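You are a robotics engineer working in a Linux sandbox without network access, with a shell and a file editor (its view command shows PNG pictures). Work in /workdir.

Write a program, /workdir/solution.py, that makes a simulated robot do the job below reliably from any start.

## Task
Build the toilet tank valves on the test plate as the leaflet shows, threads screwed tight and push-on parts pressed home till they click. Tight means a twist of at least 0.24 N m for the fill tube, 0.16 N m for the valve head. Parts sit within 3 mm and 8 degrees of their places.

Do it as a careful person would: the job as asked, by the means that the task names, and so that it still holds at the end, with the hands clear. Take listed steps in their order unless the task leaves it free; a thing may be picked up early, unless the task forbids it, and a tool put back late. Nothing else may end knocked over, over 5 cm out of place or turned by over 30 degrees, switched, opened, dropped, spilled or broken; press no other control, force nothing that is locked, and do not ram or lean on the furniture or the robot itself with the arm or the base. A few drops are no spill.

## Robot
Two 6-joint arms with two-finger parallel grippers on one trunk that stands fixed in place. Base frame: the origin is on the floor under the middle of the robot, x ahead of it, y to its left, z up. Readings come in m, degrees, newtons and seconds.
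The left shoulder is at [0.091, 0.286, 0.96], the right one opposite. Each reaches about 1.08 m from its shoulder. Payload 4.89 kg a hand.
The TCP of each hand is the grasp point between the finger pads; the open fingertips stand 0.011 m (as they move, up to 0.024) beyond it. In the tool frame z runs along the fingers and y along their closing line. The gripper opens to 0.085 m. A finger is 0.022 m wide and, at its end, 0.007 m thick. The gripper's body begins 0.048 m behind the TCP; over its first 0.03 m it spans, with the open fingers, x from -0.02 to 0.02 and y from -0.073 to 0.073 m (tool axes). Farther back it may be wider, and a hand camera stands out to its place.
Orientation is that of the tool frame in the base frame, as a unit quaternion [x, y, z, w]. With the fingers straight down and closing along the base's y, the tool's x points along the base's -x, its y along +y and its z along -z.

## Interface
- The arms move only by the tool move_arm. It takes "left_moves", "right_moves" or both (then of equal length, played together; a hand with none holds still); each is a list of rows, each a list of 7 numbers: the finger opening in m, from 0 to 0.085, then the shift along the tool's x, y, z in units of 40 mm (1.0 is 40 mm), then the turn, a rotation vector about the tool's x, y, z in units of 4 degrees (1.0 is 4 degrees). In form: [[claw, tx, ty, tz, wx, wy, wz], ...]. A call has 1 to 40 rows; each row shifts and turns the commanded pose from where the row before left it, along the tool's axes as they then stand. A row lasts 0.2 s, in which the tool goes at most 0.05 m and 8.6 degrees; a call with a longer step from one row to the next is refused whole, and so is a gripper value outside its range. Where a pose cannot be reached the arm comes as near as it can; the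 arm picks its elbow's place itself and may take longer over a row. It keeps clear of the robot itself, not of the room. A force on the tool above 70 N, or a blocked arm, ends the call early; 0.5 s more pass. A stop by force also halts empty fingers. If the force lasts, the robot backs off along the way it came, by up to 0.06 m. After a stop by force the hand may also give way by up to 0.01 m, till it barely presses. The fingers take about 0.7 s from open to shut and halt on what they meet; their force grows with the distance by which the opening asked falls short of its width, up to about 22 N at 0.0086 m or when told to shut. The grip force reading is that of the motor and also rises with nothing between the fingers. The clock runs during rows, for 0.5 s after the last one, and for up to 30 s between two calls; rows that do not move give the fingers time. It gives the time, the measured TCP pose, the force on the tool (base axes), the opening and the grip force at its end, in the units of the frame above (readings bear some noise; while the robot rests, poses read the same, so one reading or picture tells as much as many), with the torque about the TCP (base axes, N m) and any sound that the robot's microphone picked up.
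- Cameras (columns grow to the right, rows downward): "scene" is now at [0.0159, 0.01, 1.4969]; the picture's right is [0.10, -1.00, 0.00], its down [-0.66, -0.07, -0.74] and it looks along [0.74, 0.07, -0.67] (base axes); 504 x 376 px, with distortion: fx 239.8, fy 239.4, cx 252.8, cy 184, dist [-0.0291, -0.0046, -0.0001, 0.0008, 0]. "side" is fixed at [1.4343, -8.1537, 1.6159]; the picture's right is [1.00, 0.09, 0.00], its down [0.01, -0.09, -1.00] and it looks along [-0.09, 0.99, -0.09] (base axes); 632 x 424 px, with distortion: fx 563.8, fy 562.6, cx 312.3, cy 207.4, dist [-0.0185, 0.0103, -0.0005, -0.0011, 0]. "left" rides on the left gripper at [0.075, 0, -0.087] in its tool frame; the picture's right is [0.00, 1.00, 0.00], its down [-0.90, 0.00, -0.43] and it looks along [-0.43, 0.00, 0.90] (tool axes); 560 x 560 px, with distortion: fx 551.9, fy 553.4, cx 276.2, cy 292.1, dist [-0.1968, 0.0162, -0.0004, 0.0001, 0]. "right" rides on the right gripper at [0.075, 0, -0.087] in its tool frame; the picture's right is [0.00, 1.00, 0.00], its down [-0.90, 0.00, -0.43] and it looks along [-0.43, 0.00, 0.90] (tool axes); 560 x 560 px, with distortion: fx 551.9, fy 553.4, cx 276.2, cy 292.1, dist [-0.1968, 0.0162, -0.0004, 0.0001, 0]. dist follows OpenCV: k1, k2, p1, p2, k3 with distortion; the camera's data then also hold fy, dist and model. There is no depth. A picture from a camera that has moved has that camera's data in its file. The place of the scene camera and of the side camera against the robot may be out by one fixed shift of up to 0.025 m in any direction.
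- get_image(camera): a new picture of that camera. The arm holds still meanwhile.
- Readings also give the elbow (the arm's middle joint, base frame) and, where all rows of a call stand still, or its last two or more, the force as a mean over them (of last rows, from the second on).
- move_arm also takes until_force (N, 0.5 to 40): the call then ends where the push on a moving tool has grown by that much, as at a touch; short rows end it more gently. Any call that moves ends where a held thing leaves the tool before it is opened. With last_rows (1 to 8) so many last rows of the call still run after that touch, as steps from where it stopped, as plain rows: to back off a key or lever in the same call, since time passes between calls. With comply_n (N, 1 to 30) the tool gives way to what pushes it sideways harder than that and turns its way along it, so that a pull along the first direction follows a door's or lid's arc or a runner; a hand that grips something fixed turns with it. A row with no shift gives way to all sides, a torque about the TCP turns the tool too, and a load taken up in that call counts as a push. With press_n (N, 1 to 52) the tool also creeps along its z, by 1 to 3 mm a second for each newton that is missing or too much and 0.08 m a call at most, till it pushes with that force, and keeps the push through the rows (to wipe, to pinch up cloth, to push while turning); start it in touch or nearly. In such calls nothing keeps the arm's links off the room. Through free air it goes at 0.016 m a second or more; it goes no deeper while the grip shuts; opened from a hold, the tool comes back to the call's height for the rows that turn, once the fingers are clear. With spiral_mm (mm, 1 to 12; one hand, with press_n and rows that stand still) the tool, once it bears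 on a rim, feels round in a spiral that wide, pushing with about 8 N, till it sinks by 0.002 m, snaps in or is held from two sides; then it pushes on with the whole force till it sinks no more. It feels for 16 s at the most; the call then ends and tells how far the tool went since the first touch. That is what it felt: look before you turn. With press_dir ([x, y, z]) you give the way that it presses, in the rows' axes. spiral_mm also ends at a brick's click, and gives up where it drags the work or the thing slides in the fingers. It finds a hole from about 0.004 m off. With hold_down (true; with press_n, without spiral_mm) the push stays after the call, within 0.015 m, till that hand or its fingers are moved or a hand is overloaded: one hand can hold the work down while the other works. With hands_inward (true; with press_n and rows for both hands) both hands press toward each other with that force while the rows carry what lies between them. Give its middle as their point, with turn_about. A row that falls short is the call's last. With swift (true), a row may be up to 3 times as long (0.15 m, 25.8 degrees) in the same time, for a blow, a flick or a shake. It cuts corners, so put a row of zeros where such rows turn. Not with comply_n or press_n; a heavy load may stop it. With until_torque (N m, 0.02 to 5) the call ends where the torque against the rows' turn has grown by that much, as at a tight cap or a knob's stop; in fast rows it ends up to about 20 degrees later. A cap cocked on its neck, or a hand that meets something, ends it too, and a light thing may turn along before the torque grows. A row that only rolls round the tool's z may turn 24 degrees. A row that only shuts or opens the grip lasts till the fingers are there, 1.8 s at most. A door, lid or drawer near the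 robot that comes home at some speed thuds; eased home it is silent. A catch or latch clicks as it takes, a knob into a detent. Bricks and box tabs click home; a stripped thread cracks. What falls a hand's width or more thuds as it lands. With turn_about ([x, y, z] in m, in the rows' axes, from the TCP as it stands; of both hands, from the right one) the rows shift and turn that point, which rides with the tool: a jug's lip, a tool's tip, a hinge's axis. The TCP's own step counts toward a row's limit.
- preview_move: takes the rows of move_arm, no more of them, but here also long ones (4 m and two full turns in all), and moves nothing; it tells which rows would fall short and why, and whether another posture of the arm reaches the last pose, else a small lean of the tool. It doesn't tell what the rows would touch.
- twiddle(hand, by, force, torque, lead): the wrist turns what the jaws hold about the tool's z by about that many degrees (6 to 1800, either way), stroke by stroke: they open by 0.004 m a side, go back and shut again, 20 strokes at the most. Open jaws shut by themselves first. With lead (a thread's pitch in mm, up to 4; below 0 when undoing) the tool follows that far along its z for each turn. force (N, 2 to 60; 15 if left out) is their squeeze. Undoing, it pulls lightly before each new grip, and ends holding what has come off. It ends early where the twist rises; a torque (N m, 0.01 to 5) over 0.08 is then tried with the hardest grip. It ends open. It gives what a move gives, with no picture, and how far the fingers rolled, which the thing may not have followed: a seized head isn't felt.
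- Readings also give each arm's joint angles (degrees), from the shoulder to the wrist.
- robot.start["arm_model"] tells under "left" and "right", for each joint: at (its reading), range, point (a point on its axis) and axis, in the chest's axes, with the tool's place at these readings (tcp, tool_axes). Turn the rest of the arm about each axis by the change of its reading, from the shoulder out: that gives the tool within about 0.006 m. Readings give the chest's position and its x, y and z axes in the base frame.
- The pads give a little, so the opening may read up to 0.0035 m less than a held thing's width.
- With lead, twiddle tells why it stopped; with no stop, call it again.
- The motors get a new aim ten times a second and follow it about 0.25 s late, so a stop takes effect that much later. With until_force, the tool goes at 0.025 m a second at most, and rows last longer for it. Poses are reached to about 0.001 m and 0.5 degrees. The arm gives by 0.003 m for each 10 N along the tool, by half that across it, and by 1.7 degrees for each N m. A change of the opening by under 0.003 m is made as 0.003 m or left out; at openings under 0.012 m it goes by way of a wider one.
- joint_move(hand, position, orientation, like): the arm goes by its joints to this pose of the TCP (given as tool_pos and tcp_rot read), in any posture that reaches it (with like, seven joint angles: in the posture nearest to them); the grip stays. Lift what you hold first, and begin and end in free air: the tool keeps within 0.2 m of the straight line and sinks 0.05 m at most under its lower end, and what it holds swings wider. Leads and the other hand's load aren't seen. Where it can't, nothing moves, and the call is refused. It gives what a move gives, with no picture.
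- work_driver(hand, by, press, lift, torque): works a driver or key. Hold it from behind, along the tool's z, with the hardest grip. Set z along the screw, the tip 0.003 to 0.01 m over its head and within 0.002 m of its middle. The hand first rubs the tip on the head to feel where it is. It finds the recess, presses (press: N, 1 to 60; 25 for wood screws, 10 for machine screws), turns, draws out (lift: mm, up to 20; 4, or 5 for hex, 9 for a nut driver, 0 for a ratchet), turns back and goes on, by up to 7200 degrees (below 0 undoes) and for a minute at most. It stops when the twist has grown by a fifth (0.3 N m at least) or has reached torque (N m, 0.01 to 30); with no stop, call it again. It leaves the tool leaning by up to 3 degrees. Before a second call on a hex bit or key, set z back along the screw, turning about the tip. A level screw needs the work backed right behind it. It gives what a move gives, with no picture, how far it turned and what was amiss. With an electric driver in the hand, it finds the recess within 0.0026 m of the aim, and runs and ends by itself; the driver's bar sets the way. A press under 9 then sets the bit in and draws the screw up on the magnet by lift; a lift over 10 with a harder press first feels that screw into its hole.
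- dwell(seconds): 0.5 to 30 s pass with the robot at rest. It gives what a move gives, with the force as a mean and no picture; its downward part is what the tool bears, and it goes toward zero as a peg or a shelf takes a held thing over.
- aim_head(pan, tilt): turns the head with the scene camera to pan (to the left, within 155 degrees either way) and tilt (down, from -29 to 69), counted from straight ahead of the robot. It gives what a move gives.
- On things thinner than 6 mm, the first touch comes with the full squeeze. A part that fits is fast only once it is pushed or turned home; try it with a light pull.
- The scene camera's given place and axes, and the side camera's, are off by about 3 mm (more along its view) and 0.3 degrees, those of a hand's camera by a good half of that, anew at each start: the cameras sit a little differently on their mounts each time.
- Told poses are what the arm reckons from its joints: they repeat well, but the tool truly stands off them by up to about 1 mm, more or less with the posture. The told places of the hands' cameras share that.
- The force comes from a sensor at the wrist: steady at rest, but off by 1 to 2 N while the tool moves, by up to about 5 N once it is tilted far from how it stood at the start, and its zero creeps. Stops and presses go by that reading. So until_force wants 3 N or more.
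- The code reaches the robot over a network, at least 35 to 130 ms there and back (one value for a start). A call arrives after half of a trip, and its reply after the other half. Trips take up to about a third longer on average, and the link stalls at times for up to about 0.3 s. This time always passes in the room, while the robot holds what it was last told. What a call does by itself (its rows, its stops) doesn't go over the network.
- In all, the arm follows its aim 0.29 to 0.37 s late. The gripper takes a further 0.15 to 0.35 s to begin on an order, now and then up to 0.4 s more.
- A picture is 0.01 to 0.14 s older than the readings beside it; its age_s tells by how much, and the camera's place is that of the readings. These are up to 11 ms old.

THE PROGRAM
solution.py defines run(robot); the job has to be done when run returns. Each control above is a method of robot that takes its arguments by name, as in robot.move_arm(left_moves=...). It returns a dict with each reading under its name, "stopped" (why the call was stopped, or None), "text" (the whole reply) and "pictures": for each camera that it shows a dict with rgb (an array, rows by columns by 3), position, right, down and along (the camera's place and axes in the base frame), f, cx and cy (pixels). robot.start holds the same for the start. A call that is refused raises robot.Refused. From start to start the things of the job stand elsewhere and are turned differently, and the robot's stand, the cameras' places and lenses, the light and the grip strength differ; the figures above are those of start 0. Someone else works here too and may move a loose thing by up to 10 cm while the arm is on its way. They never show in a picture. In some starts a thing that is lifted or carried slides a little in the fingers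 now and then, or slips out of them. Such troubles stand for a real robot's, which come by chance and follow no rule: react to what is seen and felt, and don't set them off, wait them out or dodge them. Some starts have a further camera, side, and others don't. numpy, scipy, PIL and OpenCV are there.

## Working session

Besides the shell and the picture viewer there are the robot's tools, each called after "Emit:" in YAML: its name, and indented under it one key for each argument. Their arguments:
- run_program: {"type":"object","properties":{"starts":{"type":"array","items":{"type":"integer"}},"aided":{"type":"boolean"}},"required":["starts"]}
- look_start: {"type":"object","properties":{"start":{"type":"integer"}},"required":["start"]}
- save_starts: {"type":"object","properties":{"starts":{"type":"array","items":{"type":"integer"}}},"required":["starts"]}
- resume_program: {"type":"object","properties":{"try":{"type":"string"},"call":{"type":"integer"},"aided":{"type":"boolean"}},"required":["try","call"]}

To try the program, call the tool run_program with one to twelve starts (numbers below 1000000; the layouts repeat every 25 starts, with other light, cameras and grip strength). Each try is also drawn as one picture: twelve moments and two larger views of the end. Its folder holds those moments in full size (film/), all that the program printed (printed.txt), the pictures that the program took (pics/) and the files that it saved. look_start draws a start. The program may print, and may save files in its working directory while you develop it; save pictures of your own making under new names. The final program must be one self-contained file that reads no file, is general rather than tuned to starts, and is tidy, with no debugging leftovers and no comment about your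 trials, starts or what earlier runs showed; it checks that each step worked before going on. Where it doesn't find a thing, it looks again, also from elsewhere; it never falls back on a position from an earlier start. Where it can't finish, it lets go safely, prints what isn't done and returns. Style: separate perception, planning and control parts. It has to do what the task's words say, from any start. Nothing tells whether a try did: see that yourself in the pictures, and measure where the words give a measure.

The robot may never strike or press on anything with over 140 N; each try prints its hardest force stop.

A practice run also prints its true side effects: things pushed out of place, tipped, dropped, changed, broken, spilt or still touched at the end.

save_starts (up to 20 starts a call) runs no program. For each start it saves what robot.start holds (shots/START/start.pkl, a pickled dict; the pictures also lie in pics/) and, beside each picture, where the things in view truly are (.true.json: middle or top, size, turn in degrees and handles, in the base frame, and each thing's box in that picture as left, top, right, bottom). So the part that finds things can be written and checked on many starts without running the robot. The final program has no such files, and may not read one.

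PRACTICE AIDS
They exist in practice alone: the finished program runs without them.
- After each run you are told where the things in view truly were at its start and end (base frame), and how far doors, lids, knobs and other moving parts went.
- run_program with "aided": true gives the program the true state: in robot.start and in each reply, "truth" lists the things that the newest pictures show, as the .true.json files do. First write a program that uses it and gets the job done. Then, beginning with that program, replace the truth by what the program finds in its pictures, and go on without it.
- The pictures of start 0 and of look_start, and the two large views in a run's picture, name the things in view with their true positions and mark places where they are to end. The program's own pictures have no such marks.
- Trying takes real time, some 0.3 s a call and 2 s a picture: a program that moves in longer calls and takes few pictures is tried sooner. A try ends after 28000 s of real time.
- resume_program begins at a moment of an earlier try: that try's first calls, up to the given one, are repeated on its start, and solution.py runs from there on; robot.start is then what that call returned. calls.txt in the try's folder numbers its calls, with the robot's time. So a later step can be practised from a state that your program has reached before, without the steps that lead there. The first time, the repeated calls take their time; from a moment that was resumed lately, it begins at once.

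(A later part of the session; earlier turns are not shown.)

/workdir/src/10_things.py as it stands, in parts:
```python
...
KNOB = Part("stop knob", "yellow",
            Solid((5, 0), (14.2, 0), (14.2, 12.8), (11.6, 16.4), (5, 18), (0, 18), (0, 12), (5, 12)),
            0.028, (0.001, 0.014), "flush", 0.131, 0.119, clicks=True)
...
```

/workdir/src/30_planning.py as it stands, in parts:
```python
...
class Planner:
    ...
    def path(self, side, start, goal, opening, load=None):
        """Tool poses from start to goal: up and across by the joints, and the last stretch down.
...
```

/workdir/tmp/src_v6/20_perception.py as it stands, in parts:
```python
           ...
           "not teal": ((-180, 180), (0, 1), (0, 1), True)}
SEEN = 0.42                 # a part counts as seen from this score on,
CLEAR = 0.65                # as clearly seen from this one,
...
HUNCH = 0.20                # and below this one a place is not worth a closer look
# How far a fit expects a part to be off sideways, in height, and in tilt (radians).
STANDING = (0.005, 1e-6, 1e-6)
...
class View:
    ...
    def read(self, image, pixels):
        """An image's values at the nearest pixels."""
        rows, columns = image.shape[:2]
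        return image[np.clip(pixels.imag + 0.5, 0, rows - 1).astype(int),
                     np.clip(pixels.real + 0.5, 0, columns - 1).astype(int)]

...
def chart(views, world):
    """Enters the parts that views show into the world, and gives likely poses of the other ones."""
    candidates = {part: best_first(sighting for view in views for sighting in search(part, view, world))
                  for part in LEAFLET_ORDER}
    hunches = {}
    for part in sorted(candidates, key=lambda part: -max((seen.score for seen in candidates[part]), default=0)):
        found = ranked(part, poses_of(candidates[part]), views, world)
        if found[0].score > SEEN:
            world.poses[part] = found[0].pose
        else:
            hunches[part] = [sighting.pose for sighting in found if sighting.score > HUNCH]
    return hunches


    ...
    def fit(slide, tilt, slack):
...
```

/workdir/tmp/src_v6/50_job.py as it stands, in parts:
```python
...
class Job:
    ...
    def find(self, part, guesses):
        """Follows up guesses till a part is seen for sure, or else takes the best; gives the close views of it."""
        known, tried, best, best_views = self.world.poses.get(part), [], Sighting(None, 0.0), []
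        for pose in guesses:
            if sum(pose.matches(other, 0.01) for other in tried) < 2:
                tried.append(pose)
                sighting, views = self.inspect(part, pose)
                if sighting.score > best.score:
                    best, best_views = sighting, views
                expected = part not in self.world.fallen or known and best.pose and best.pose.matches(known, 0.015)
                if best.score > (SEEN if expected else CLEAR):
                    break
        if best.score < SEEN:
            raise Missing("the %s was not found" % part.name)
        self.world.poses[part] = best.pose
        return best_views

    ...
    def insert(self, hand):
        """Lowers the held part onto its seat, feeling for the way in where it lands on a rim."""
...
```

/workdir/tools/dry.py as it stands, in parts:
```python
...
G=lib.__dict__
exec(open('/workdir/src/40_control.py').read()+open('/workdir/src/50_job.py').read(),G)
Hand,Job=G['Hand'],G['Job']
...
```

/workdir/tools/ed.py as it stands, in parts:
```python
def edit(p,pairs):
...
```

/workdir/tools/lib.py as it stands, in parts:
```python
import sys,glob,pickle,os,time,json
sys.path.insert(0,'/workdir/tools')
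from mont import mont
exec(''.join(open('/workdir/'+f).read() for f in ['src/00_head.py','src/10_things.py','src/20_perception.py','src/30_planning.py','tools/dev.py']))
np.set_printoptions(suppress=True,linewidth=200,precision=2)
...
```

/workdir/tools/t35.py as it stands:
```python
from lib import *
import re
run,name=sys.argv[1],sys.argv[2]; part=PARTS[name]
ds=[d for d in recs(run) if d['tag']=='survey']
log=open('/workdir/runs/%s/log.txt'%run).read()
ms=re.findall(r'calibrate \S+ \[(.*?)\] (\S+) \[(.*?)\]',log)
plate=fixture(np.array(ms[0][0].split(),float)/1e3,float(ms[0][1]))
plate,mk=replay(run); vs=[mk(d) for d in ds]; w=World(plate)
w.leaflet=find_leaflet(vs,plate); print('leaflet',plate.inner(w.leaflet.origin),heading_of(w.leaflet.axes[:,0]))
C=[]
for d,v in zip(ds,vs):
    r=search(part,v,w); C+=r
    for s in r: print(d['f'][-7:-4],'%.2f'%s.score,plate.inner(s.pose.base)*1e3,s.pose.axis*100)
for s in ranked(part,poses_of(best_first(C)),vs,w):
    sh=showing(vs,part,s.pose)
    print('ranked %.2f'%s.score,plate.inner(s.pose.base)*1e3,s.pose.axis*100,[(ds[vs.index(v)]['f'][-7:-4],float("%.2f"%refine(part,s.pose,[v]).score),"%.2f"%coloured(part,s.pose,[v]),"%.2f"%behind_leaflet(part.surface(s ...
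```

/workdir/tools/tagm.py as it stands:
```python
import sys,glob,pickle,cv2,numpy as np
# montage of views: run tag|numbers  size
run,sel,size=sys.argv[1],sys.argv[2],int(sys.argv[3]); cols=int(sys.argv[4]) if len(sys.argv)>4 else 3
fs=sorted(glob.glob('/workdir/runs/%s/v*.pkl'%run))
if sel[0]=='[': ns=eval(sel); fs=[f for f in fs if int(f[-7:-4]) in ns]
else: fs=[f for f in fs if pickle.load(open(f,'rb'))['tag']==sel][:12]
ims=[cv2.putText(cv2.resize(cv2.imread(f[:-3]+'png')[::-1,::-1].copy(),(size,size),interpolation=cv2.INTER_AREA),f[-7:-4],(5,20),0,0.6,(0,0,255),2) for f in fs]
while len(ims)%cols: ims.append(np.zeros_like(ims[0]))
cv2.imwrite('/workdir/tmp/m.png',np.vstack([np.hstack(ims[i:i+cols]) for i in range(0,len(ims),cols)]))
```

```bash
cd /workdir && python - <<'EOF'
import sys; sys.path.insert(0,'/workdir/tools')
from ed import edit
edit('src/10_things.py',[('(14.2, 0), (14.2, 12.8), (11.6, 16.4)','(13.9, 0), (13.9, 14), (11.6, 16.4)')])
s=open('src/20_perception.py').read()
a=s.index('SEEN = 0.42'); b=s.index('# How far a fit expects')
s=s[:a]+'''# Scores of a sighting (0 to 1), from which on ...
HUNCH = 0.20                # it is worth a closer look,
FAINT = 0.30                # it bears out that a part is still in its place,
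SEEN = 0.42                 # it will do if no better one turns up,
GOOD = 0.52                 # it will do for a part that rests as expected,
CLEAR = 0.65                # it will do for any part,
CERTAIN = 0.80              # there is no need to look for a better fit.
'''+s[b:]
open('src/20_perception.py','w').write(s)
edit('src/20_perception.py',[('''        if found[0].score > SEEN:
            world.poses[part] = found[0].pose''','''        if found[0].score > GOOD:
            world.poses[part] = found[0].pose''')])
edit('src/50_job.py',[('if best.score > (SEEN if expected else CLEAR):','if best.score > (GOOD if expected else CLEAR):')])
EOF
awk 'length>120' src/*.py; tools/build.sh
```

```text
2164 solution.py
```

Emit:
run_program:
  starts: [82,83,84,85,86,87,88,89,90,91,92,93]

```text
start 82: the program ran to its end; ended at 854 s after 291 calls; force stops 0; side effects: none; picture: runs/032_start82/film.png
truly, at the start (base frame, m): shank gasket middle [0.693, 0.348, 0.745], turned -128.0 degrees; float cup middle [0.706, 0.226, 0.764], turned -90.0 degrees; valve seal middle [0.945, 0.052, 0.746], turned 126.0 degrees; flush seal middle [0.778, -0.307, 0.745], turned -28.0 degrees; flush canister middle [0.916, -0.055, 0.782], turned 174.0 degrees; fill tube middle [0.821, 0.104, 0.756], turned -91.0 degrees; valve head middle [0.652, -0.054, 0.753], turned -50.0 degrees; valve cap middle [0.685, 0.035, 0.751], turned -62.0 degrees; guide post middle [0.87, 0.25, 0.81], turned -90.0 degrees; stop knob middle [0.918, -0.353, 0.749], turned -75.0 degrees; overflow tube middle [0.87, 0.18, 0.808], turned -90.0 degrees
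truly, at the end (base frame, m): shank gasket middle [0.82, 0.025, 0.771], turned -155.0 degrees; float cup middle [0.82, 0.025, 0.812], turned -104.0 degrees; valve seal middle [0.82, 0.026, 0.927], turned 127.0 degrees; flush seal middle [0.82, -0.085, 0.777], turned -5.0 degrees; flush canister middle [0.819, -0.085, 0.825], turned 144.0 degrees; fill tube middle [0.82, 0.025, 0.843], turned -14.0 degrees; valve head middle [0.82, 0.025, 0.912], turned -37.0 degrees; valve cap middle [0.82, 0.025, 0.928], turned -55.0 degrees; guide post middle [0.82, -0.085, 0.835], turned -102.0 degrees; stop knob middle [0.82, -0.085, 0.895], turned -54.0 degrees; overflow tube middle [0.82, -0.17, 0.832], turned -114.0 degrees
#33 CHART missing overflow tube
#291 END 854s

start 83: the program ran to its end; ended at 812 s after 288 calls; force stops 0; side effects: none; picture: runs/032_start83/film.png
truly, at the start (base frame, m): shank gasket middle [0.781, 0.302, 0.745], turned 12.0 degrees; float cup middle [0.645, -0.006, 0.764], turned 53.0 degrees; valve seal middle [0.72, 0.238, 0.746], turned 151.0 degrees; flush seal middle [0.677, -0.237, 0.745], turned 95.0 degrees; flush canister middle [0.945, -0.03, 0.782], turned 143.0 degrees; fill tube middle [0.88, 0.151, 0.756], turned 160.0 degrees; valve head middle [0.708, 0.321, 0.753], turned -88.0 degrees; valve cap middle [0.695, 0.463, 0.751], turned 104.0 degrees; guide post middle [0.87, 0.3, 0.81], turned -90.0 degrees; stop knob middle [0.794, -0.237, 0.749], turned 23.0 degrees; overflow tube middle [0.87, 0.23, 0.808], turned -90.0 degrees
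truly, at the end (base frame, m): shank gasket middle [0.819, 0.075, 0.771], turned -6.0 degrees; float cup middle [0.82, 0.075, 0.812], turned 48.0 degrees; valve seal middle [0.82, 0.075, 0.927], turned 139.0 degrees; flush seal middle [0.821, -0.035, 0.777], turned 114.0 degrees; flush canister middle [0.82, -0.035, 0.825], turned 137.0 degrees; fill tube middle [0.82, 0.075, 0.843], turned 26.0 degrees; valve head middle [0.82, 0.075, 0.912], turned -110.0 degrees; valve cap middle [0.82, 0.075, 0.928], turned 70.0 degrees; guide post middle [0.82, -0.035, 0.835], turned -138.0 degrees; stop knob middle [0.82, -0.035, 0.895], turned 35.0 degrees; overflow tube middle [0.82, -0.12, 0.832], turned -114.0 degrees
#288 END 812s

start 84: the program ran to its end; ended at 842 s after 296 calls; force stops 0; side effects: none; picture: runs/032_start84/film.png
truly, at the start (base frame, m): shank gasket middle [0.69, -0.221, 0.745], turned -127.0 degrees; float cup middle [0.699, 0.352, 0.764], turned -94.0 degrees; valve seal middle [0.689, -0.161, 0.746], turned -105.0 degrees; flush seal middle [0.692, -0.318, 0.745], turned -153.0 degrees; flush canister middle [0.932, -0.358, 0.782], turned 169.0 degrees; fill tube middle [0.688, -0.054, 0.756], turned -70.0 degrees; valve head middle [0.672, 0.067, 0.753], turned 14.0 degrees; valve cap middle [0.744, 0.271, 0.751], turned 78.0 degrees; guide post middle [0.87, 0.15, 0.81], turned -90.0 degrees; stop knob middle [0.772, -0.434, 0.749], turned 168.0 degrees; overflow tube middle [0.87, 0.08, 0.808], turned -90.0 degrees
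truly, at the end (base frame, m): shank gasket middle [0.82, -0.075, 0.771], turned -152.0 degrees; float cup middle [0.82, -0.074, 0.812], turned -122.0 degrees; valve seal middle [0.82, -0.075, 0.927], turned -100.0 degrees; flush seal middle [0.82, -0.185, 0.777], turned -128.0 degrees; flush canister middle [0.821, -0.185, 0.825], turned -172.0 degrees; fill tube middle [0.82, -0.075, 0.843], turned -170.0 degrees; valve head middle [0.82, -0.075, 0.912], turned 3.0 degrees; valve cap middle [0.82, -0.075, 0.928], turned 48.0 degrees; guide post middle [0.82, -0.185, 0.835], turned -120.0 degrees; stop knob middle [0.82, -0.185, 0.895], turned -173.0 degrees; overflow tube middle [0.82, -0.27, 0.832], turned -114.0 degrees
#226 flush canister: it left the fingers
#270 PUSH from top stop knob
#296 END 842s

start 85: the program ran to its end; ended at 823 s after 280 calls; force stops 0; side effects: none; picture: runs/032_start85/film.png
truly, at the start (base frame, m): shank gasket middle [0.84, 0.193, 0.745], turned -136.0 degrees; float cup middle [0.688, -0.069, 0.764], turned -135.0 degrees; valve seal middle [0.832, 0.131, 0.746], turned 159.0 degrees; flush seal middle [0.792, -0.31, 0.745], turned 3.0 degrees; flush canister middle [0.694, -0.212, 0.782], turned 56.0 degrees; fill tube middle [0.756, 0.345, 0.756], turned 80.0 degrees; valve head middle [0.729, 0.075, 0.753], turned 49.0 degrees; valve cap middle [0.755, 0.226, 0.751], turned 98.0 degrees; guide post middle [0.92, 0.25, 0.81], turned -90.0 degrees; stop knob middle [0.786, -0.11, 0.749], turned -178.0 degrees; overflow tube middle [0.92, 0.18, 0.808], turned -90.0 degrees
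truly, at the end (base frame, m): shank gasket middle [0.87, 0.025, 0.771], turned 175.0 degrees; float cup middle [0.869, 0.025, 0.812], turned -125.0 degrees; valve seal middle [0.87, 0.025, 0.927], turned -166.0 degrees; flush seal middle [0.87, -0.085, 0.777], turned 25.0 degrees; flush canister middle [0.869, -0.085, 0.825], turned 62.0 degrees; fill tube middle [0.87, 0.025, 0.843], turned 153.0 degrees; valve head middle [0.87, 0.025, 0.912], turned 54.0 degrees; valve cap middle [0.87, 0.025, 0.928], turned 86.0 degrees; guide post middle [0.87, -0.085, 0.835], turned -70.0 degrees; stop knob middle [0.87, -0.085, 0.895], turned -152.0 degrees; overflow tube middle [0.87, -0.17, 0.832], turned -127.0 degrees
#280 END 823s

start 86: the program ran to its end; ended at 856 s after 280 calls; force stops 0; side effects: none; picture: runs/032_start86/film.png
truly, at the start (base frame, m): shank gasket middle [0.733, 0.101, 0.745], turned -117.0 degrees; float cup middle [0.996, 0.022, 0.764], turned 42.0 degrees; valve seal middle [0.824, 0.092, 0.746], turned -112.0 degrees; flush seal middle [0.747, -0.036, 0.745], turned 59.0 degrees; flush canister middle [0.946, -0.365, 0.782], turned 38.0 degrees; fill tube middle [0.723, 0.203, 0.756], turned -168.0 degrees; valve head middle [0.732, 0.351, 0.753], turned -100.0 degrees; valve cap middle [0.849, 0.279, 0.751], turned -159.0 degrees; guide post middle [0.92, 0.2, 0.81], turned -90.0 degrees; stop knob middle [0.879, -0.506, 0.749], turned -168.0 degrees; overflow tube middle [0.92, 0.13, 0.808], turned -90.0 degrees
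truly, at the end (base frame, m): shank gasket middle [0.87, -0.025, 0.771], turned -131.0 degrees; float cup middle [0.871, -0.025, 0.812], turned 39.0 degrees; valve seal middle [0.869, -0.025, 0.927], turned -119.0 degrees; flush seal middle [0.87, -0.135, 0.777], turned 59.0 degrees; flush canister middle [0.87, -0.135, 0.825], turned 57.0 degrees; fill tube middle [0.87, -0.025, 0.843], turned 84.0 degrees; valve head middle [0.87, -0.025, 0.912], turned -122.0 degrees; valve cap middle [0.87, -0.025, 0.928], turned 177.0 degrees; guide post middle [0.87, -0.135, 0.835], turned -96.0 degrees; stop knob middle [0.87, -0.135, 0.895], turned -150.0 degrees; overflow tube middle [0.87, -0.22, 0.832], turned -108.0 degrees
#280 END 856s

start 87: the program ran to its end; ended at 943 s after 313 calls; force stops 0; side effects: none; picture: runs/032_start87/film.png
truly, at the start (base frame, m): shank gasket middle [0.949, 0.099, 0.745], turned 80.0 degrees; float cup middle [0.792, 0.276, 0.764], turned 150.0 degrees; valve seal middle [0.964, 0.434, 0.746], turned 114.0 degrees; flush seal middle [0.677, -0.144, 0.745], turned 175.0 degrees; flush canister middle [0.865, -0.326, 0.782], turned -176.0 degrees; fill tube middle [0.67, 0.277, 0.756], turned -137.0 degrees; valve head middle [0.728, 0.167, 0.753], turned 86.0 degrees; valve cap middle [0.725, 0.402, 0.751], turned -124.0 degrees; guide post middle [0.87, 0.3, 0.81], turned -90.0 degrees; stop knob middle [0.759, -0.335, 0.749], turned 67.0 degrees; overflow tube middle [0.87, 0.23, 0.808], turned -90.0 degrees
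truly, at the end (base frame, m): shank gasket middle [0.819, 0.075, 0.771], turned 72.0 degrees; float cup middle [0.82, 0.074, 0.812], turned 136.0 degrees; valve seal middle [0.82, 0.076, 0.927], turned 83.0 degrees; flush seal middle [0.82, -0.034, 0.777], turned -174.0 degrees; flush canister middle [0.82, -0.035, 0.825], turned -162.0 degrees; fill tube middle [0.82, 0.075, 0.843], turned -62.0 degrees; valve head middle [0.82, 0.075, 0.912], turned 84.0 degrees; valve cap middle [0.82, 0.075, 0.928], turned -168.0 degrees; guide post middle [0.82, -0.035, 0.835], turned -132.0 degrees; stop knob middle [0.82, -0.035, 0.895], turned 92.0 degrees; overflow tube middle [0.82, -0.12, 0.832], turned -118.0 degrees
#69 fill tube: it left the fingers
#275 PUSH from top stop knob
#313 END 943s

start 88: the program ran to its end; ended at 777 s after 282 calls; force stops 0; side effects: none; picture: runs/032_start88/film.png
truly, at the start (base frame, m): shank gasket middle [0.724, 0.045, 0.745], turned 51.0 degrees; float cup middle [0.647, -0.174, 0.764], turned -61.0 degrees; valve seal middle [0.992, -0.153, 0.746], turned 156.0 degrees; flush seal middle [0.668, -0.379, 0.745], turned -48.0 degrees; flush canister middle [0.856, -0.569, 0.782], turned -105.0 degrees; fill tube middle [0.658, -0.063, 0.756], turned 0.0 degrees; valve head middle [0.726, 0.288, 0.753], turned 70.0 degrees; valve cap middle [0.733, 0.143, 0.751], turned -128.0 degrees; guide post middle [0.87, 0.15, 0.81], turned -90.0 degrees; stop knob middle [0.721, -0.272, 0.749], turned -36.0 degrees; overflow tube middle [0.87, 0.08, 0.808], turned -90.0 degrees
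truly, at the end (base frame, m): shank gasket middle [0.819, -0.075, 0.771], turned 48.0 degrees; float cup middle [0.82, -0.075, 0.812], turned -54.0 degrees; flush seal middle [0.82, -0.184, 0.777], turned -17.0 degrees; flush canister middle [0.82, -0.184, 0.825], turned -81.0 degrees; fill tube middle [0.82, -0.075, 0.843], turned -168.0 degrees; valve head middle [0.82, -0.075, 0.912], turned 48.0 degrees; valve cap middle [0.82, -0.075, 0.928], turned -140.0 degrees; guide post middle [0.82, -0.185, 0.835], turned -120.0 degrees; stop knob middle [0.82, -0.185, 0.895], turned -30.0 degrees; overflow tube middle [0.82, -0.27, 0.832], turned -114.0 degrees
#134 valve seal: it is no longer where it was
#282 END 777s

start 89: the program ran to its end; ended at 817 s after 279 calls; force stops 0; side effects: none; picture: runs/032_start89/film.png
truly, at the start (base frame, m): shank gasket middle [0.664, -0.024, 0.745], turned 120.0 degrees; float cup middle [0.941, 0.086, 0.764], turned 157.0 degrees; valve seal middle [0.717, -0.123, 0.746], turned -124.0 degrees; flush seal middle [0.672, -0.336, 0.745], turned 130.0 degrees; flush canister middle [0.935, -0.412, 0.782], turned 81.0 degrees; fill tube middle [0.654, 0.179, 0.756], turned 101.0 degrees; valve head middle [0.776, 0.17, 0.753], turned 131.0 degrees; valve cap middle [0.781, 0.3, 0.751], turned 48.0 degrees; guide post middle [0.87, 0.25, 0.81], turned -90.0 degrees; stop knob middle [0.844, -0.302, 0.749], turned -31.0 degrees; overflow tube middle [0.87, 0.18, 0.808], turned -90.0 degrees
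truly, at the end (base frame, m): flush seal middle [0.82, -0.085, 0.777], turned 160.0 degrees; flush canister middle [0.82, -0.085, 0.825], turned 102.0 degrees; guide post middle [0.82, -0.085, 0.835], turned -102.0 degrees; stop knob middle [0.82, -0.085, 0.895], turned -19.0 degrees; overflow tube middle [0.82, -0.17, 0.832], turned -115.0 degrees
#38 shank gasket: it is no longer where it was
#279 END 817s

start 90: the program ran to its end; ended at 794 s after 273 calls; force stops 0; side effects: none; picture: runs/032_start90/film.png
truly, at the start (base frame, m): shank gasket middle [0.952, -0.063, 0.745], turned 63.0 degrees; float cup middle [0.678, 0.178, 0.764], turned -166.0 degrees; valve seal middle [0.933, 0.065, 0.746], turned -60.0 degrees; flush seal middle [0.706, -0.25, 0.745], turned -139.0 degrees; flush canister middle [0.915, -0.307, 0.782], turned -1.0 degrees; fill tube middle [0.716, 0.393, 0.756], turned -149.0 degrees; valve head middle [0.816, 0.41, 0.753], turned 4.0 degrees; valve cap middle [0.761, 0.262, 0.751], turned -6.0 degrees; guide post middle [0.87, 0.25, 0.81], turned -90.0 degrees; stop knob middle [0.781, -0.332, 0.749], turned 110.0 degrees; overflow tube middle [0.87, 0.18, 0.808], turned -90.0 degrees
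truly, at the end (base frame, m): shank gasket middle [0.821, 0.026, 0.771], turned 68.0 degrees; float cup middle [0.819, 0.025, 0.812], turned -176.0 degrees; flush seal middle [0.819, -0.085, 0.777], turned -123.0 degrees; flush canister middle [0.82, -0.085, 0.825], turned 12.0 degrees; fill tube middle [0.82, 0.025, 0.843], turned 54.0 degrees; valve head middle [0.82, 0.025, 0.912], turned -22.0 degrees; valve cap middle [0.82, 0.025, 0.928], turned -23.0 degrees; guide post middle [0.82, -0.085, 0.835], turned -102.0 degrees; stop knob middle [0.82, -0.085, 0.895], turned 136.0 degrees; overflow tube middle [0.82, -0.17, 0.832], turned -115.0 degrees
#273 END 794s

start 91: the program ran to its end; ended at 860 s after 312 calls; force stops 0; side effects: none; picture: runs/032_start91/film.png
truly, at the start (base frame, m): shank gasket middle [0.783, 0.386, 0.745], turned 32.0 degrees; float cup middle [0.646, -0.06, 0.764], turned -164.0 degrees; valve seal middle [0.614, 0.007, 0.746], turned 45.0 degrees; flush seal middle [0.95, -0.368, 0.745], turned 88.0 degrees; flush canister middle [0.696, -0.203, 0.782], turned 66.0 degrees; fill tube middle [0.749, 0.136, 0.756], turned -169.0 degrees; valve head middle [0.769, 0.238, 0.753], turned -159.0 degrees; valve cap middle [0.678, 0.404, 0.751], turned -53.0 degrees; guide post middle [0.87, 0.2, 0.81], turned -90.0 degrees; stop knob middle [0.657, -0.305, 0.749], turned -108.0 degrees; overflow tube middle [0.87, 0.13, 0.808], turned -90.0 degrees
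truly, at the end (base frame, m): shank gasket middle [0.82, -0.025, 0.771], turned 4.0 degrees; float cup middle [0.821, -0.026, 0.812], turned -164.0 degrees; valve seal middle [0.819, -0.026, 0.927], turned 38.0 degrees; flush seal middle [0.82, -0.136, 0.777], turned 116.0 degrees; flush canister middle [0.82, -0.136, 0.825], turned 56.0 degrees; fill tube middle [0.82, -0.025, 0.843], turned 140.0 degrees; valve head middle [0.82, -0.025, 0.912], turned -174.0 degrees; valve cap middle [0.82, -0.025, 0.928], turned -89.0 degrees; guide post middle [0.82, -0.135, 0.835], turned -124.0 degrees; stop knob middle [0.82, -0.135, 0.895], turned -97.0 degrees; overflow tube middle [0.82, -0.22, 0.832], turned -120.0 degrees
#218 flush canister: it is no longer where it was
#240 flush canister: the right hand met something: stopped in row 1 (right hand): the force on the tool changed by as much as was asked; the commanded pose now lies on the row's line, as far along as the tool got
#312 END 860s

start 92: the program ran to its end; ended at 781 s after 268 calls; force stops 0; side effects: none; picture: runs/032_start92/film.png
truly, at the start (base frame, m): shank gasket middle [0.736, -0.159, 0.745], turned -157.0 degrees; float cup middle [0.674, 0.042, 0.764], turned -144.0 degrees; valve seal middle [0.683, 0.233, 0.746], turned 69.0 degrees; flush seal middle [0.831, -0.345, 0.745], turned 18.0 degrees; flush canister middle [0.93, -0.251, 0.782], turned 34.0 degrees; fill tube middle [0.861, 0.389, 0.756], turned 82.0 degrees; valve head middle [0.64, 0.375, 0.753], turned -95.0 degrees; valve cap middle [0.661, 0.132, 0.751], turned 33.0 degrees; guide post middle [0.87, 0.25, 0.81], turned -90.0 degrees; stop knob middle [0.635, -0.359, 0.749], turned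 47.0 degrees; overflow tube middle [0.87, 0.18, 0.808], turned -90.0 degrees
truly, at the end (base frame, m): shank gasket middle [0.82, 0.025, 0.771], turned -139.0 degrees; float cup middle [0.82, 0.025, 0.812], turned -149.0 degrees; valve seal middle [0.819, 0.026, 0.927], turned 58.0 degrees; flush seal middle [0.819, -0.085, 0.777], turned 48.0 degrees; flush canister middle [0.82, -0.085, 0.825], turned 45.0 degrees; fill tube middle [0.82, 0.025, 0.843], turned 116.0 degrees; valve head middle [0.82, 0.025, 0.912], turned -116.0 degrees; valve cap middle [0.82, 0.025, 0.928], turned 28.0 degrees; guide post middle [0.82, -0.085, 0.835], turned -108.0 degrees; stop knob middle [0.82, -0.085, 0.895], turned 65.0 degrees; overflow tube middle [0.82, -0.17, 0.832], turned -114.0 degrees
#268 END 781s

start 93: the program ran to its end; ended at 853 s after 299 calls; force stops 0; side effects: none; picture: runs/032_start93/film.png
truly, at the start (base frame, m): shank gasket middle [0.759, 0.123, 0.745], turned -111.0 degrees; float cup middle [0.93, -0.089, 0.764], turned -18.0 degrees; valve seal middle [0.687, 0.117, 0.746], turned 145.0 degrees; flush seal middle [0.729, -0.455, 0.745], turned -5.0 degrees; flush canister middle [0.934, -0.204, 0.782], turned -27.0 degrees; fill tube middle [0.898, 0.005, 0.756], turned -97.0 degrees; valve head middle [0.761, 0.327, 0.753], turned 17.0 degrees; valve cap middle [0.688, -0.12, 0.751], turned 87.0 degrees; guide post middle [0.87, 0.15, 0.81], turned -90.0 degrees; stop knob middle [0.645, -0.255, 0.749], turned 159.0 degrees; overflow tube middle [0.87, 0.08, 0.808], turned -90.0 degrees
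truly, at the end (base frame, m): shank gasket middle [0.819, -0.075, 0.771], turned -123.0 degrees; float cup middle [0.819, -0.074, 0.812], turned 26.0 degrees; flush seal middle [0.82, -0.186, 0.777], turned 31.0 degrees; flush canister middle [0.82, -0.185, 0.825], turned -24.0 degrees; fill tube middle [0.82, -0.075, 0.843], turned -53.0 degrees; valve head middle [0.82, -0.075, 0.912], turned -11.0 degrees; valve cap middle [0.82, -0.075, 0.928], turned 83.0 degrees; guide post middle [0.82, -0.185, 0.835], turned -120.0 degrees
#168 valve cap: it is no longer where it was
#299 END 853s
```

```bash
cd /workdir && python tools/slips.py | grep ^032; sed -n '/== find flush canister/,/== find stop/p' runs/032_start91/log.txt | cut -c1-210; echo; for s in 84 87; do sed -n '/== find stop/,/== find over/p' runs/032_start$s/log.txt | cut -c1-230 | tail -n +8; done; python tools/t35.py 032_start82 "overflow tube" | grep ranked | head -3
```

```text
032_start84 flush canister at [ 80. -27.] h 162 went 88 to [ 123. -104.  -26.] az 100
== find flush canister #212
 locate 0.84 1 (array([-124. ,  -82.5,  -26. ]), array([ -0.,  -0., 100.])) 
 found 1 views score 0.84 [-124.   -82.5  -26. ] [ -0.  -0. 100.] 
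 take right tilt 0 h 70 x 0 d 12 open 71 spot None cost 0.1
  #217 684s r 1 {'until_force': 8} [0.6951, -0.2037, 0.8636] F [0.6, 0.0, 1.2] Tz 0.01 w 0.0712 0.0  
flush canister: it is no longer where it was
== find flush canister #220
 locate 0.77 1 (array([-110.6,   -9.8,  -26. ]), array([  0.,   0., 100.])) 
 locate 0.79 2 (array([-110.1,   -9.7,  -26. ]), array([  0.,   0., 100.])) 
 found 2 views score 0.78 [-110.1   -9.7  -26. ] [  0.   0. 100.] 
 take right tilt 0 h 70 x 0 d 12 open 71 spot None cost 0.1
  #226 700s r 1 {'until_force': 8} [0.7074, -0.1298, 0.864] F [0.6, 0.3, 0.7] Tz 0.01 w 0.0712 0.1  
  #229 705s r 10 {'until_force': 6} [0.7091, -0.1296, 0.8167] F [0.4, 0.0, 0.4] Tz 0.02 w 0.0712 0.1  
  #231 709s r 7 {'until_force': 12} [0.709, -0.1296, 0.8465] F [1.1, -0.2, 0.1] Tz 0.0 w 0.0553 31.9  
 held 0.51 moved [ 0.   0.2 -2.8] 0.0 
  #234 714s r 1 {'until_force': 8} [0.8189, -0.135, 0.9807] F [0.8, -0.3, 0.1] Tz 0.02 w 0.0553 31.9  
 held 0.60 moved [-25.3   0.   -8.7] 23.7 
  #237 723s r 1 {'until_force': 8} [0.821, -0.1385, 0.9762] F [0.5, 1.8, 1.5] Tz 0.1 w 0.0553 31.2  
 held 0.55 moved [ 4.7  0.  14.2] 4.4 
  #240 727s r 1 {'until_force': 8} [0.8239, -0.1413, 0.9981] F [1.4, 0.3, 1.5] Tz 0.07 w 0.0553 31.4 row 1 (right hand): FORCE 
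flush canister: the right hand met something: stopped in row 1 (right hand): the force on the tool changed by as much as was asked; the commanded pose now lies on the row's line, as far along as the tool got
  #243 733s r 1 {'until_force': 8} [0.6663, -0.139, 0.8464] F [1.5, -0.3, -0.4] Tz -0.01 w 0.0553 31.4  
 held 0.53 moved [0.1 0.  0.1] 0.3 
  #245 734s r 13 {'until_force': 4} [0.6666, -0.1392, 0.841] F [1.3, -0.1, 0.7] Tz 0.01 w 0.0553 31.9 row 3 (right hand): FORCE 
== find flush canister #247
 locate 0.90 1 (array([-208.7,  -28. ,  -26. ]), array([  0.,   0., 100.])) 
 locate 0.84 2 (array([-208.9,  -28.4,  -26. ]), array([  0.,   0., 100.])) 
 found 2 views score 0.84 [-208.9  -28.4  -26. ] [  0.   0. 100.] 
 take right tilt 0 h 70 x 0 d 12 open 71 spot None cost 0.1
  #253 751s r 1 {'until_force': 8} [0.6094, -0.1489, 0.8643] F [0.2, 0.0, 0.7] Tz 0.03 w 0.0712 0.1  
  #256 755s r 10 {'until_force': 6} [0.6099, -0.149, 0.8168] F [0.8, -0.3, 0.7] Tz 0.05 w 0.0712 0.0  
  #258 759s r 7 {'until_force': 12} [0.6095, -0.1488, 0.8473] F [0.7, 0.1, -0.6] Tz 0.0 w 0.0568 34.9  
 held 0.82 moved [-0.   0.1 -0. ] 0.1 
  #261 765s r 1 {'until_force': 8} [0.8185, -0.1346, 0.9834] F [0.2, 0.0, 0.6] Tz 0.05 w 0.0568 34.1  
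 held 0.71 moved [0.1 0.2 0.1] 0.1 
  #264 773s r 35 {'until_force': 4} [0.8188, -0.1351, 0.8601] F [0.2, 0.8, 1.5] Tz 0.01 w 0.0568 34.5 row 32 (right hand): FORCE 
 inserted [ 0.2 -0.3  0.9]
 seated 0.78 [-0.7 -0.8 -0.1] 
== find stop knob #268

 held 1.00 moved [ 0.1 -0.   0.2] 0.0 
  #263 784s r 2 {'until_force': 8} [0.8209, -0.1853, 0.9316] F [1.3, -0.1, 0.1] Tz 0.01 w 0.0281 24.6  
 held 1.00 moved [ 0.1 -0.   0.2] 0.0 
  #266 788s r 14 {'until_force': 4} [0.8203, -0.1851, 0.9113] F [0.8, 0.4, 1.3] Tz -0.03 w 0.0281 24.8 row 12 (right hand): FORCE 
 inserted [-0.1  0.   1.1]
  #267 790s r 5 {'press_n': 15} [0.8206, -0.185, 0.9111] F [-1.0, -0.2, 14.8] Tz -0.03 w 0.0281 25.0  
  #268 792s r 5 {'press_n': 21} [0.8209, -0.1846, 0.9065] F [0.8, -0.6, 15.5] Tz 0.0 w 0.0281 24.7  
PUSH from top stop knob
  #272 800s r 14 {'until_force': 4} [0.8209, -0.1858, 0.9285] F [0.6, 0.1, 1.2] Tz 0.0 w 0.0 15.1 row 12 (right hand): FORCE 
  #273 801s r 5 {'press_n': 22} [0.8208, -0.1857, 0.9272] F [-3.0, -1.1, 20.2] Tz -0.01 w 0.0 15.2  ['heard: snap']
 seated 0.93 [-0.   0.2 -0.2] 
== find overflow tube #276
 held 0.96 moved [-0.   0.1  0. ] 0.0 
  #266 800s r 2 {'until_force': 8} [0.8201, -0.0337, 0.9332] F [0.7, 0.3, 1.7] Tz 0.01 w 0.0281 25.0  
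 held 0.73 moved [0.1 0.  0.1] 0.0 
  #269 804s r 14 {'until_force': 4} [0.821, -0.0337, 0.9222] F [0.0, 0.2, 2.1] Tz 0.02 w 0.0281 24.7 row 6 (right hand): FORCE 
SPIRAL stop knob [ 0.7  0.2 11. ]
  #270 807s r 5 {'press_n': 8, 'spiral_mm': 5} [0.82, -0.0341, 0.9126] F [-0.1, -0.1, 1.9] Tz 0.01 w 0.0281 24.3 row 5 (right hand): it sank and bears again, or is held from two sides ['the right tool went since the first touch: [
  #271 808s r 7 {'until_force': 4} [0.8199, -0.0341, 0.9126] F [0.4, -0.1, 2.3] Tz 0.02 w 0.0281 24.7 row 3 (right hand): FORCE 
 inserted [-0.2 -0.2  1.4]
  #272 810s r 5 {'press_n': 15} [0.8201, -0.0341, 0.9122] F [-1.6, -0.9, 15.2] Tz 0.01 w 0.0281 25.0  
  #273 812s r 5 {'press_n': 21} [0.8206, -0.0338, 0.9077] F [-0.7, 0.0, 16.0] Tz 0.0 w 0.0281 23.9  
PUSH from top stop knob
  #277 820s r 14 {'until_force': 4} [0.82, -0.0339, 0.9298] F [0.2, 0.5, 2.0] Tz 0.02 w 0.0 15.5 row 13 (right hand): FORCE 
  #278 822s r 5 {'press_n': 22} [0.8198, -0.0338, 0.9285] F [-2.7, -1.0, 20.6] Tz 0.0 w 0.0 15.2  ['heard: snap']
 seated 0.88 [ 0.1 -0.1 -0.3] 
== find overflow tube #281
ranked 0.46 [ 51.36 247.11 -18.  ] [  0.   0. 100.] [('024', 0.63, '1.00', '0.00'), ('028', 0.35, '1.00', '0.00'), ('022', 0.6, '1.00', '0.00')]
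ranked 0.46 [ 47.32 251.08 -18.  ] [ -0.  -0. 100.] [('024', 0.56, '1.00', '0.00'), ('028', 1.0, '1.00', '0.00'), ('022', 0.72, '1.00', '0.00')]
ranked 0.25 [ 251.76 -209.59  -18.  ] [ -0.  -0. 100.] [('033', 0.37, '1.00', '0.12'), ('028', 0.07, '0.82', '0.12')]
```

```bash
cd /workdir && python tools/tagm.py 032_start91 "[227,232,235,238,244,259]" 430 3
```

```text
(no output)
```

View /workdir/tmp/m.png

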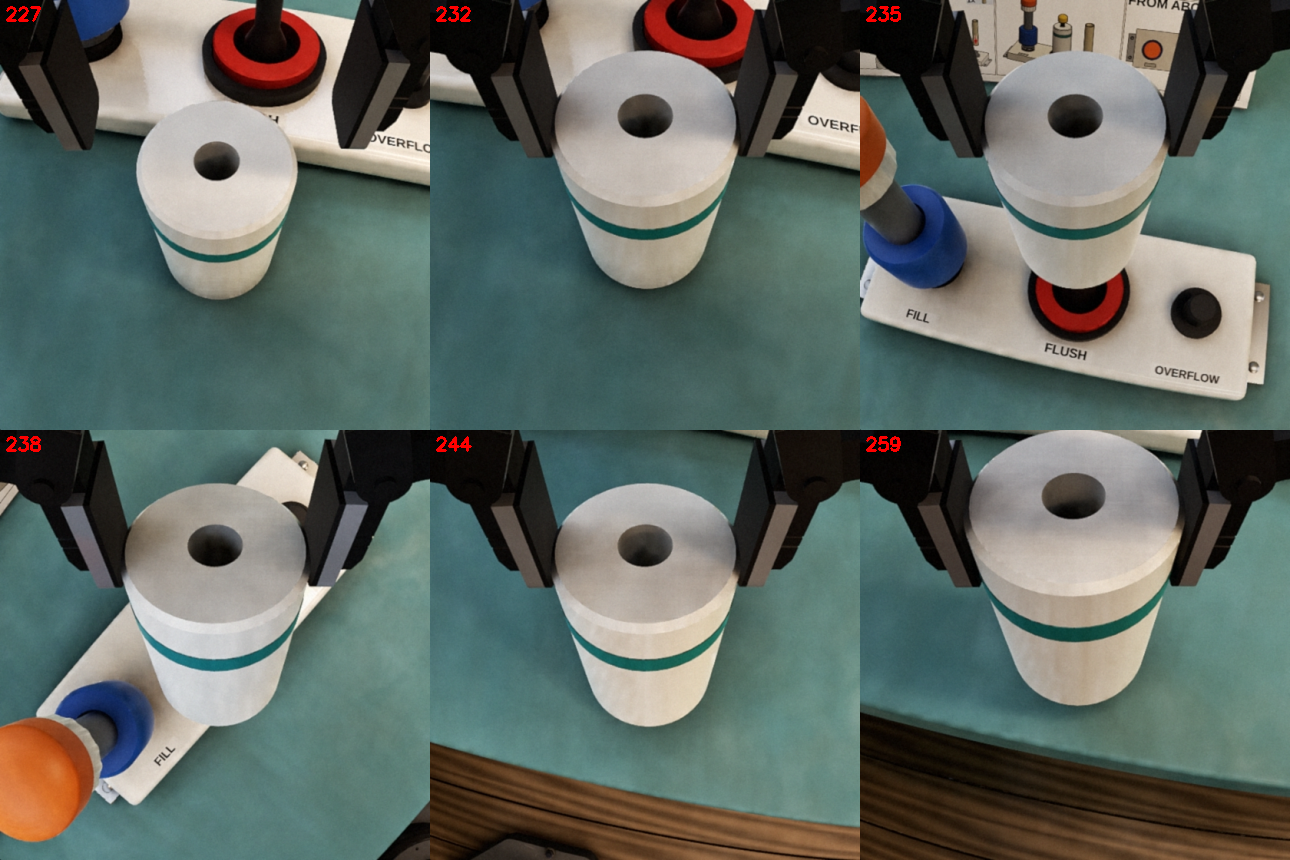

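```bash
cd /workdir && ls && wc -l src/*.py && cp -r src tmp/src_v7 && grep -n "def held_pose" -A90 src/*.py | head -170
```

```text
__pycache__
pics
runs
shots
solution.py
src
start0
tmp
tools
   122 src/00_head.py
   195 src/10_things.py
   674 src/20_perception.py
   555 src/30_planning.py
   114 src/40_control.py
   399 src/50_job.py
  2059 total
src/20_perception.py:641:def held_pose(part, hold, view):
src/20_perception.py-642-    """A held part's pose in the tool's frame, with its score: near the one it had, or slid from there."""
src/20_perception.py-643-    tool, pivot = view.tool, np.array([0, 0, fingertip(view.opening) - 0.006])
src/20_perception.py-644-
src/20_perception.py-645-    def fit(slide, tilt, slack):
src/20_perception.py-646-        def posed(values):
src/20_perception.py-647-            turn = rotation([0, values[3] + tilt, 0])
src/20_perception.py-648-            return Pose(pivot + turn @ (hold.base - pivot) + values[:3] + slide * UP, turn @ hold.axis)
src/20_perception.py-649-
src/20_perception.py-650-        def camera(values):
src/20_perception.py-651-            """A squashed part looks as a round one would through a camera that is stretched."""
src/20_perception.py-652-            squash = tool.axes @ np.diag(1 + values[4] + np.array([values[5], values[6], 0])) @ tool.axes.T
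src/20_perception.py-653-            middle = tool.outer(posed(values).at(part.height / 2))
src/20_perception.py-654-            return Frame(middle + np.linalg.solve(squash, view.camera.origin - middle), squash @ view.camera.axes)
src/20_perception.py-655-
src/20_perception.py-656-        give = 0.03 if part.soft else 1e-6
src/20_perception.py-657-        values, support = align(lambda values: [(view, camera(values), part.solid, tool.carry(posed(values)))],
src/20_perception.py-658-                                (0.001, 0.001, slack, 0.015, 0.015, give, give), (0.003, 0.002, 0.001, 0.0006, 0.0004))
src/20_perception.py-659-        return Sighting(posed(values * (1, 0.3, 1, 1, 1, 1, 1)), support)
src/20_perception.py-660-
src/20_perception.py-661-    best = fit(0, 0, 0.001)
src/20_perception.py-662-    if best.score < CLEAR or np.linalg.norm(best.pose.base - hold.base) > 0.002:
src/20_perception.py-663-        tilts = (0, 0.08, -0.08, 0.16, -0.16) if best.score < SEEN else (0,)
src/20_perception.py-664-        slid = max((fit(slide, tilt, 0.005) for slide in (0, 0.005, -0.005, 0.01, -0.01) for tilt in tilts),
src/20_perception.py-665-                   key=lambda sighting: sighting.score - 8 * np.linalg.norm(sighting.pose.base - hold.base))
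src/20_perception.py-666-        if slid.score > best.score - 0.05 and np.linalg.norm(slid.pose.base - hold.base) > 0.0025:
src/20_perception.py-667-            best = slid
src/20_perception.py-668-    if best.score < SEEN:
src/20_perception.py-669-        swung = max((fit(0, tilt, 0.005) for tilt in np.arange(-1.2, 1.21, 0.08)), key=lambda sighting: sighting.score)
src/20_perception.py-670-        if swung.score > SEEN + 0.1:
src/20_perception.py-671-            best = swung
src/20_perception.py-672-    return best
src/20_perception.py-673-
src/20_perception.py-674-
```

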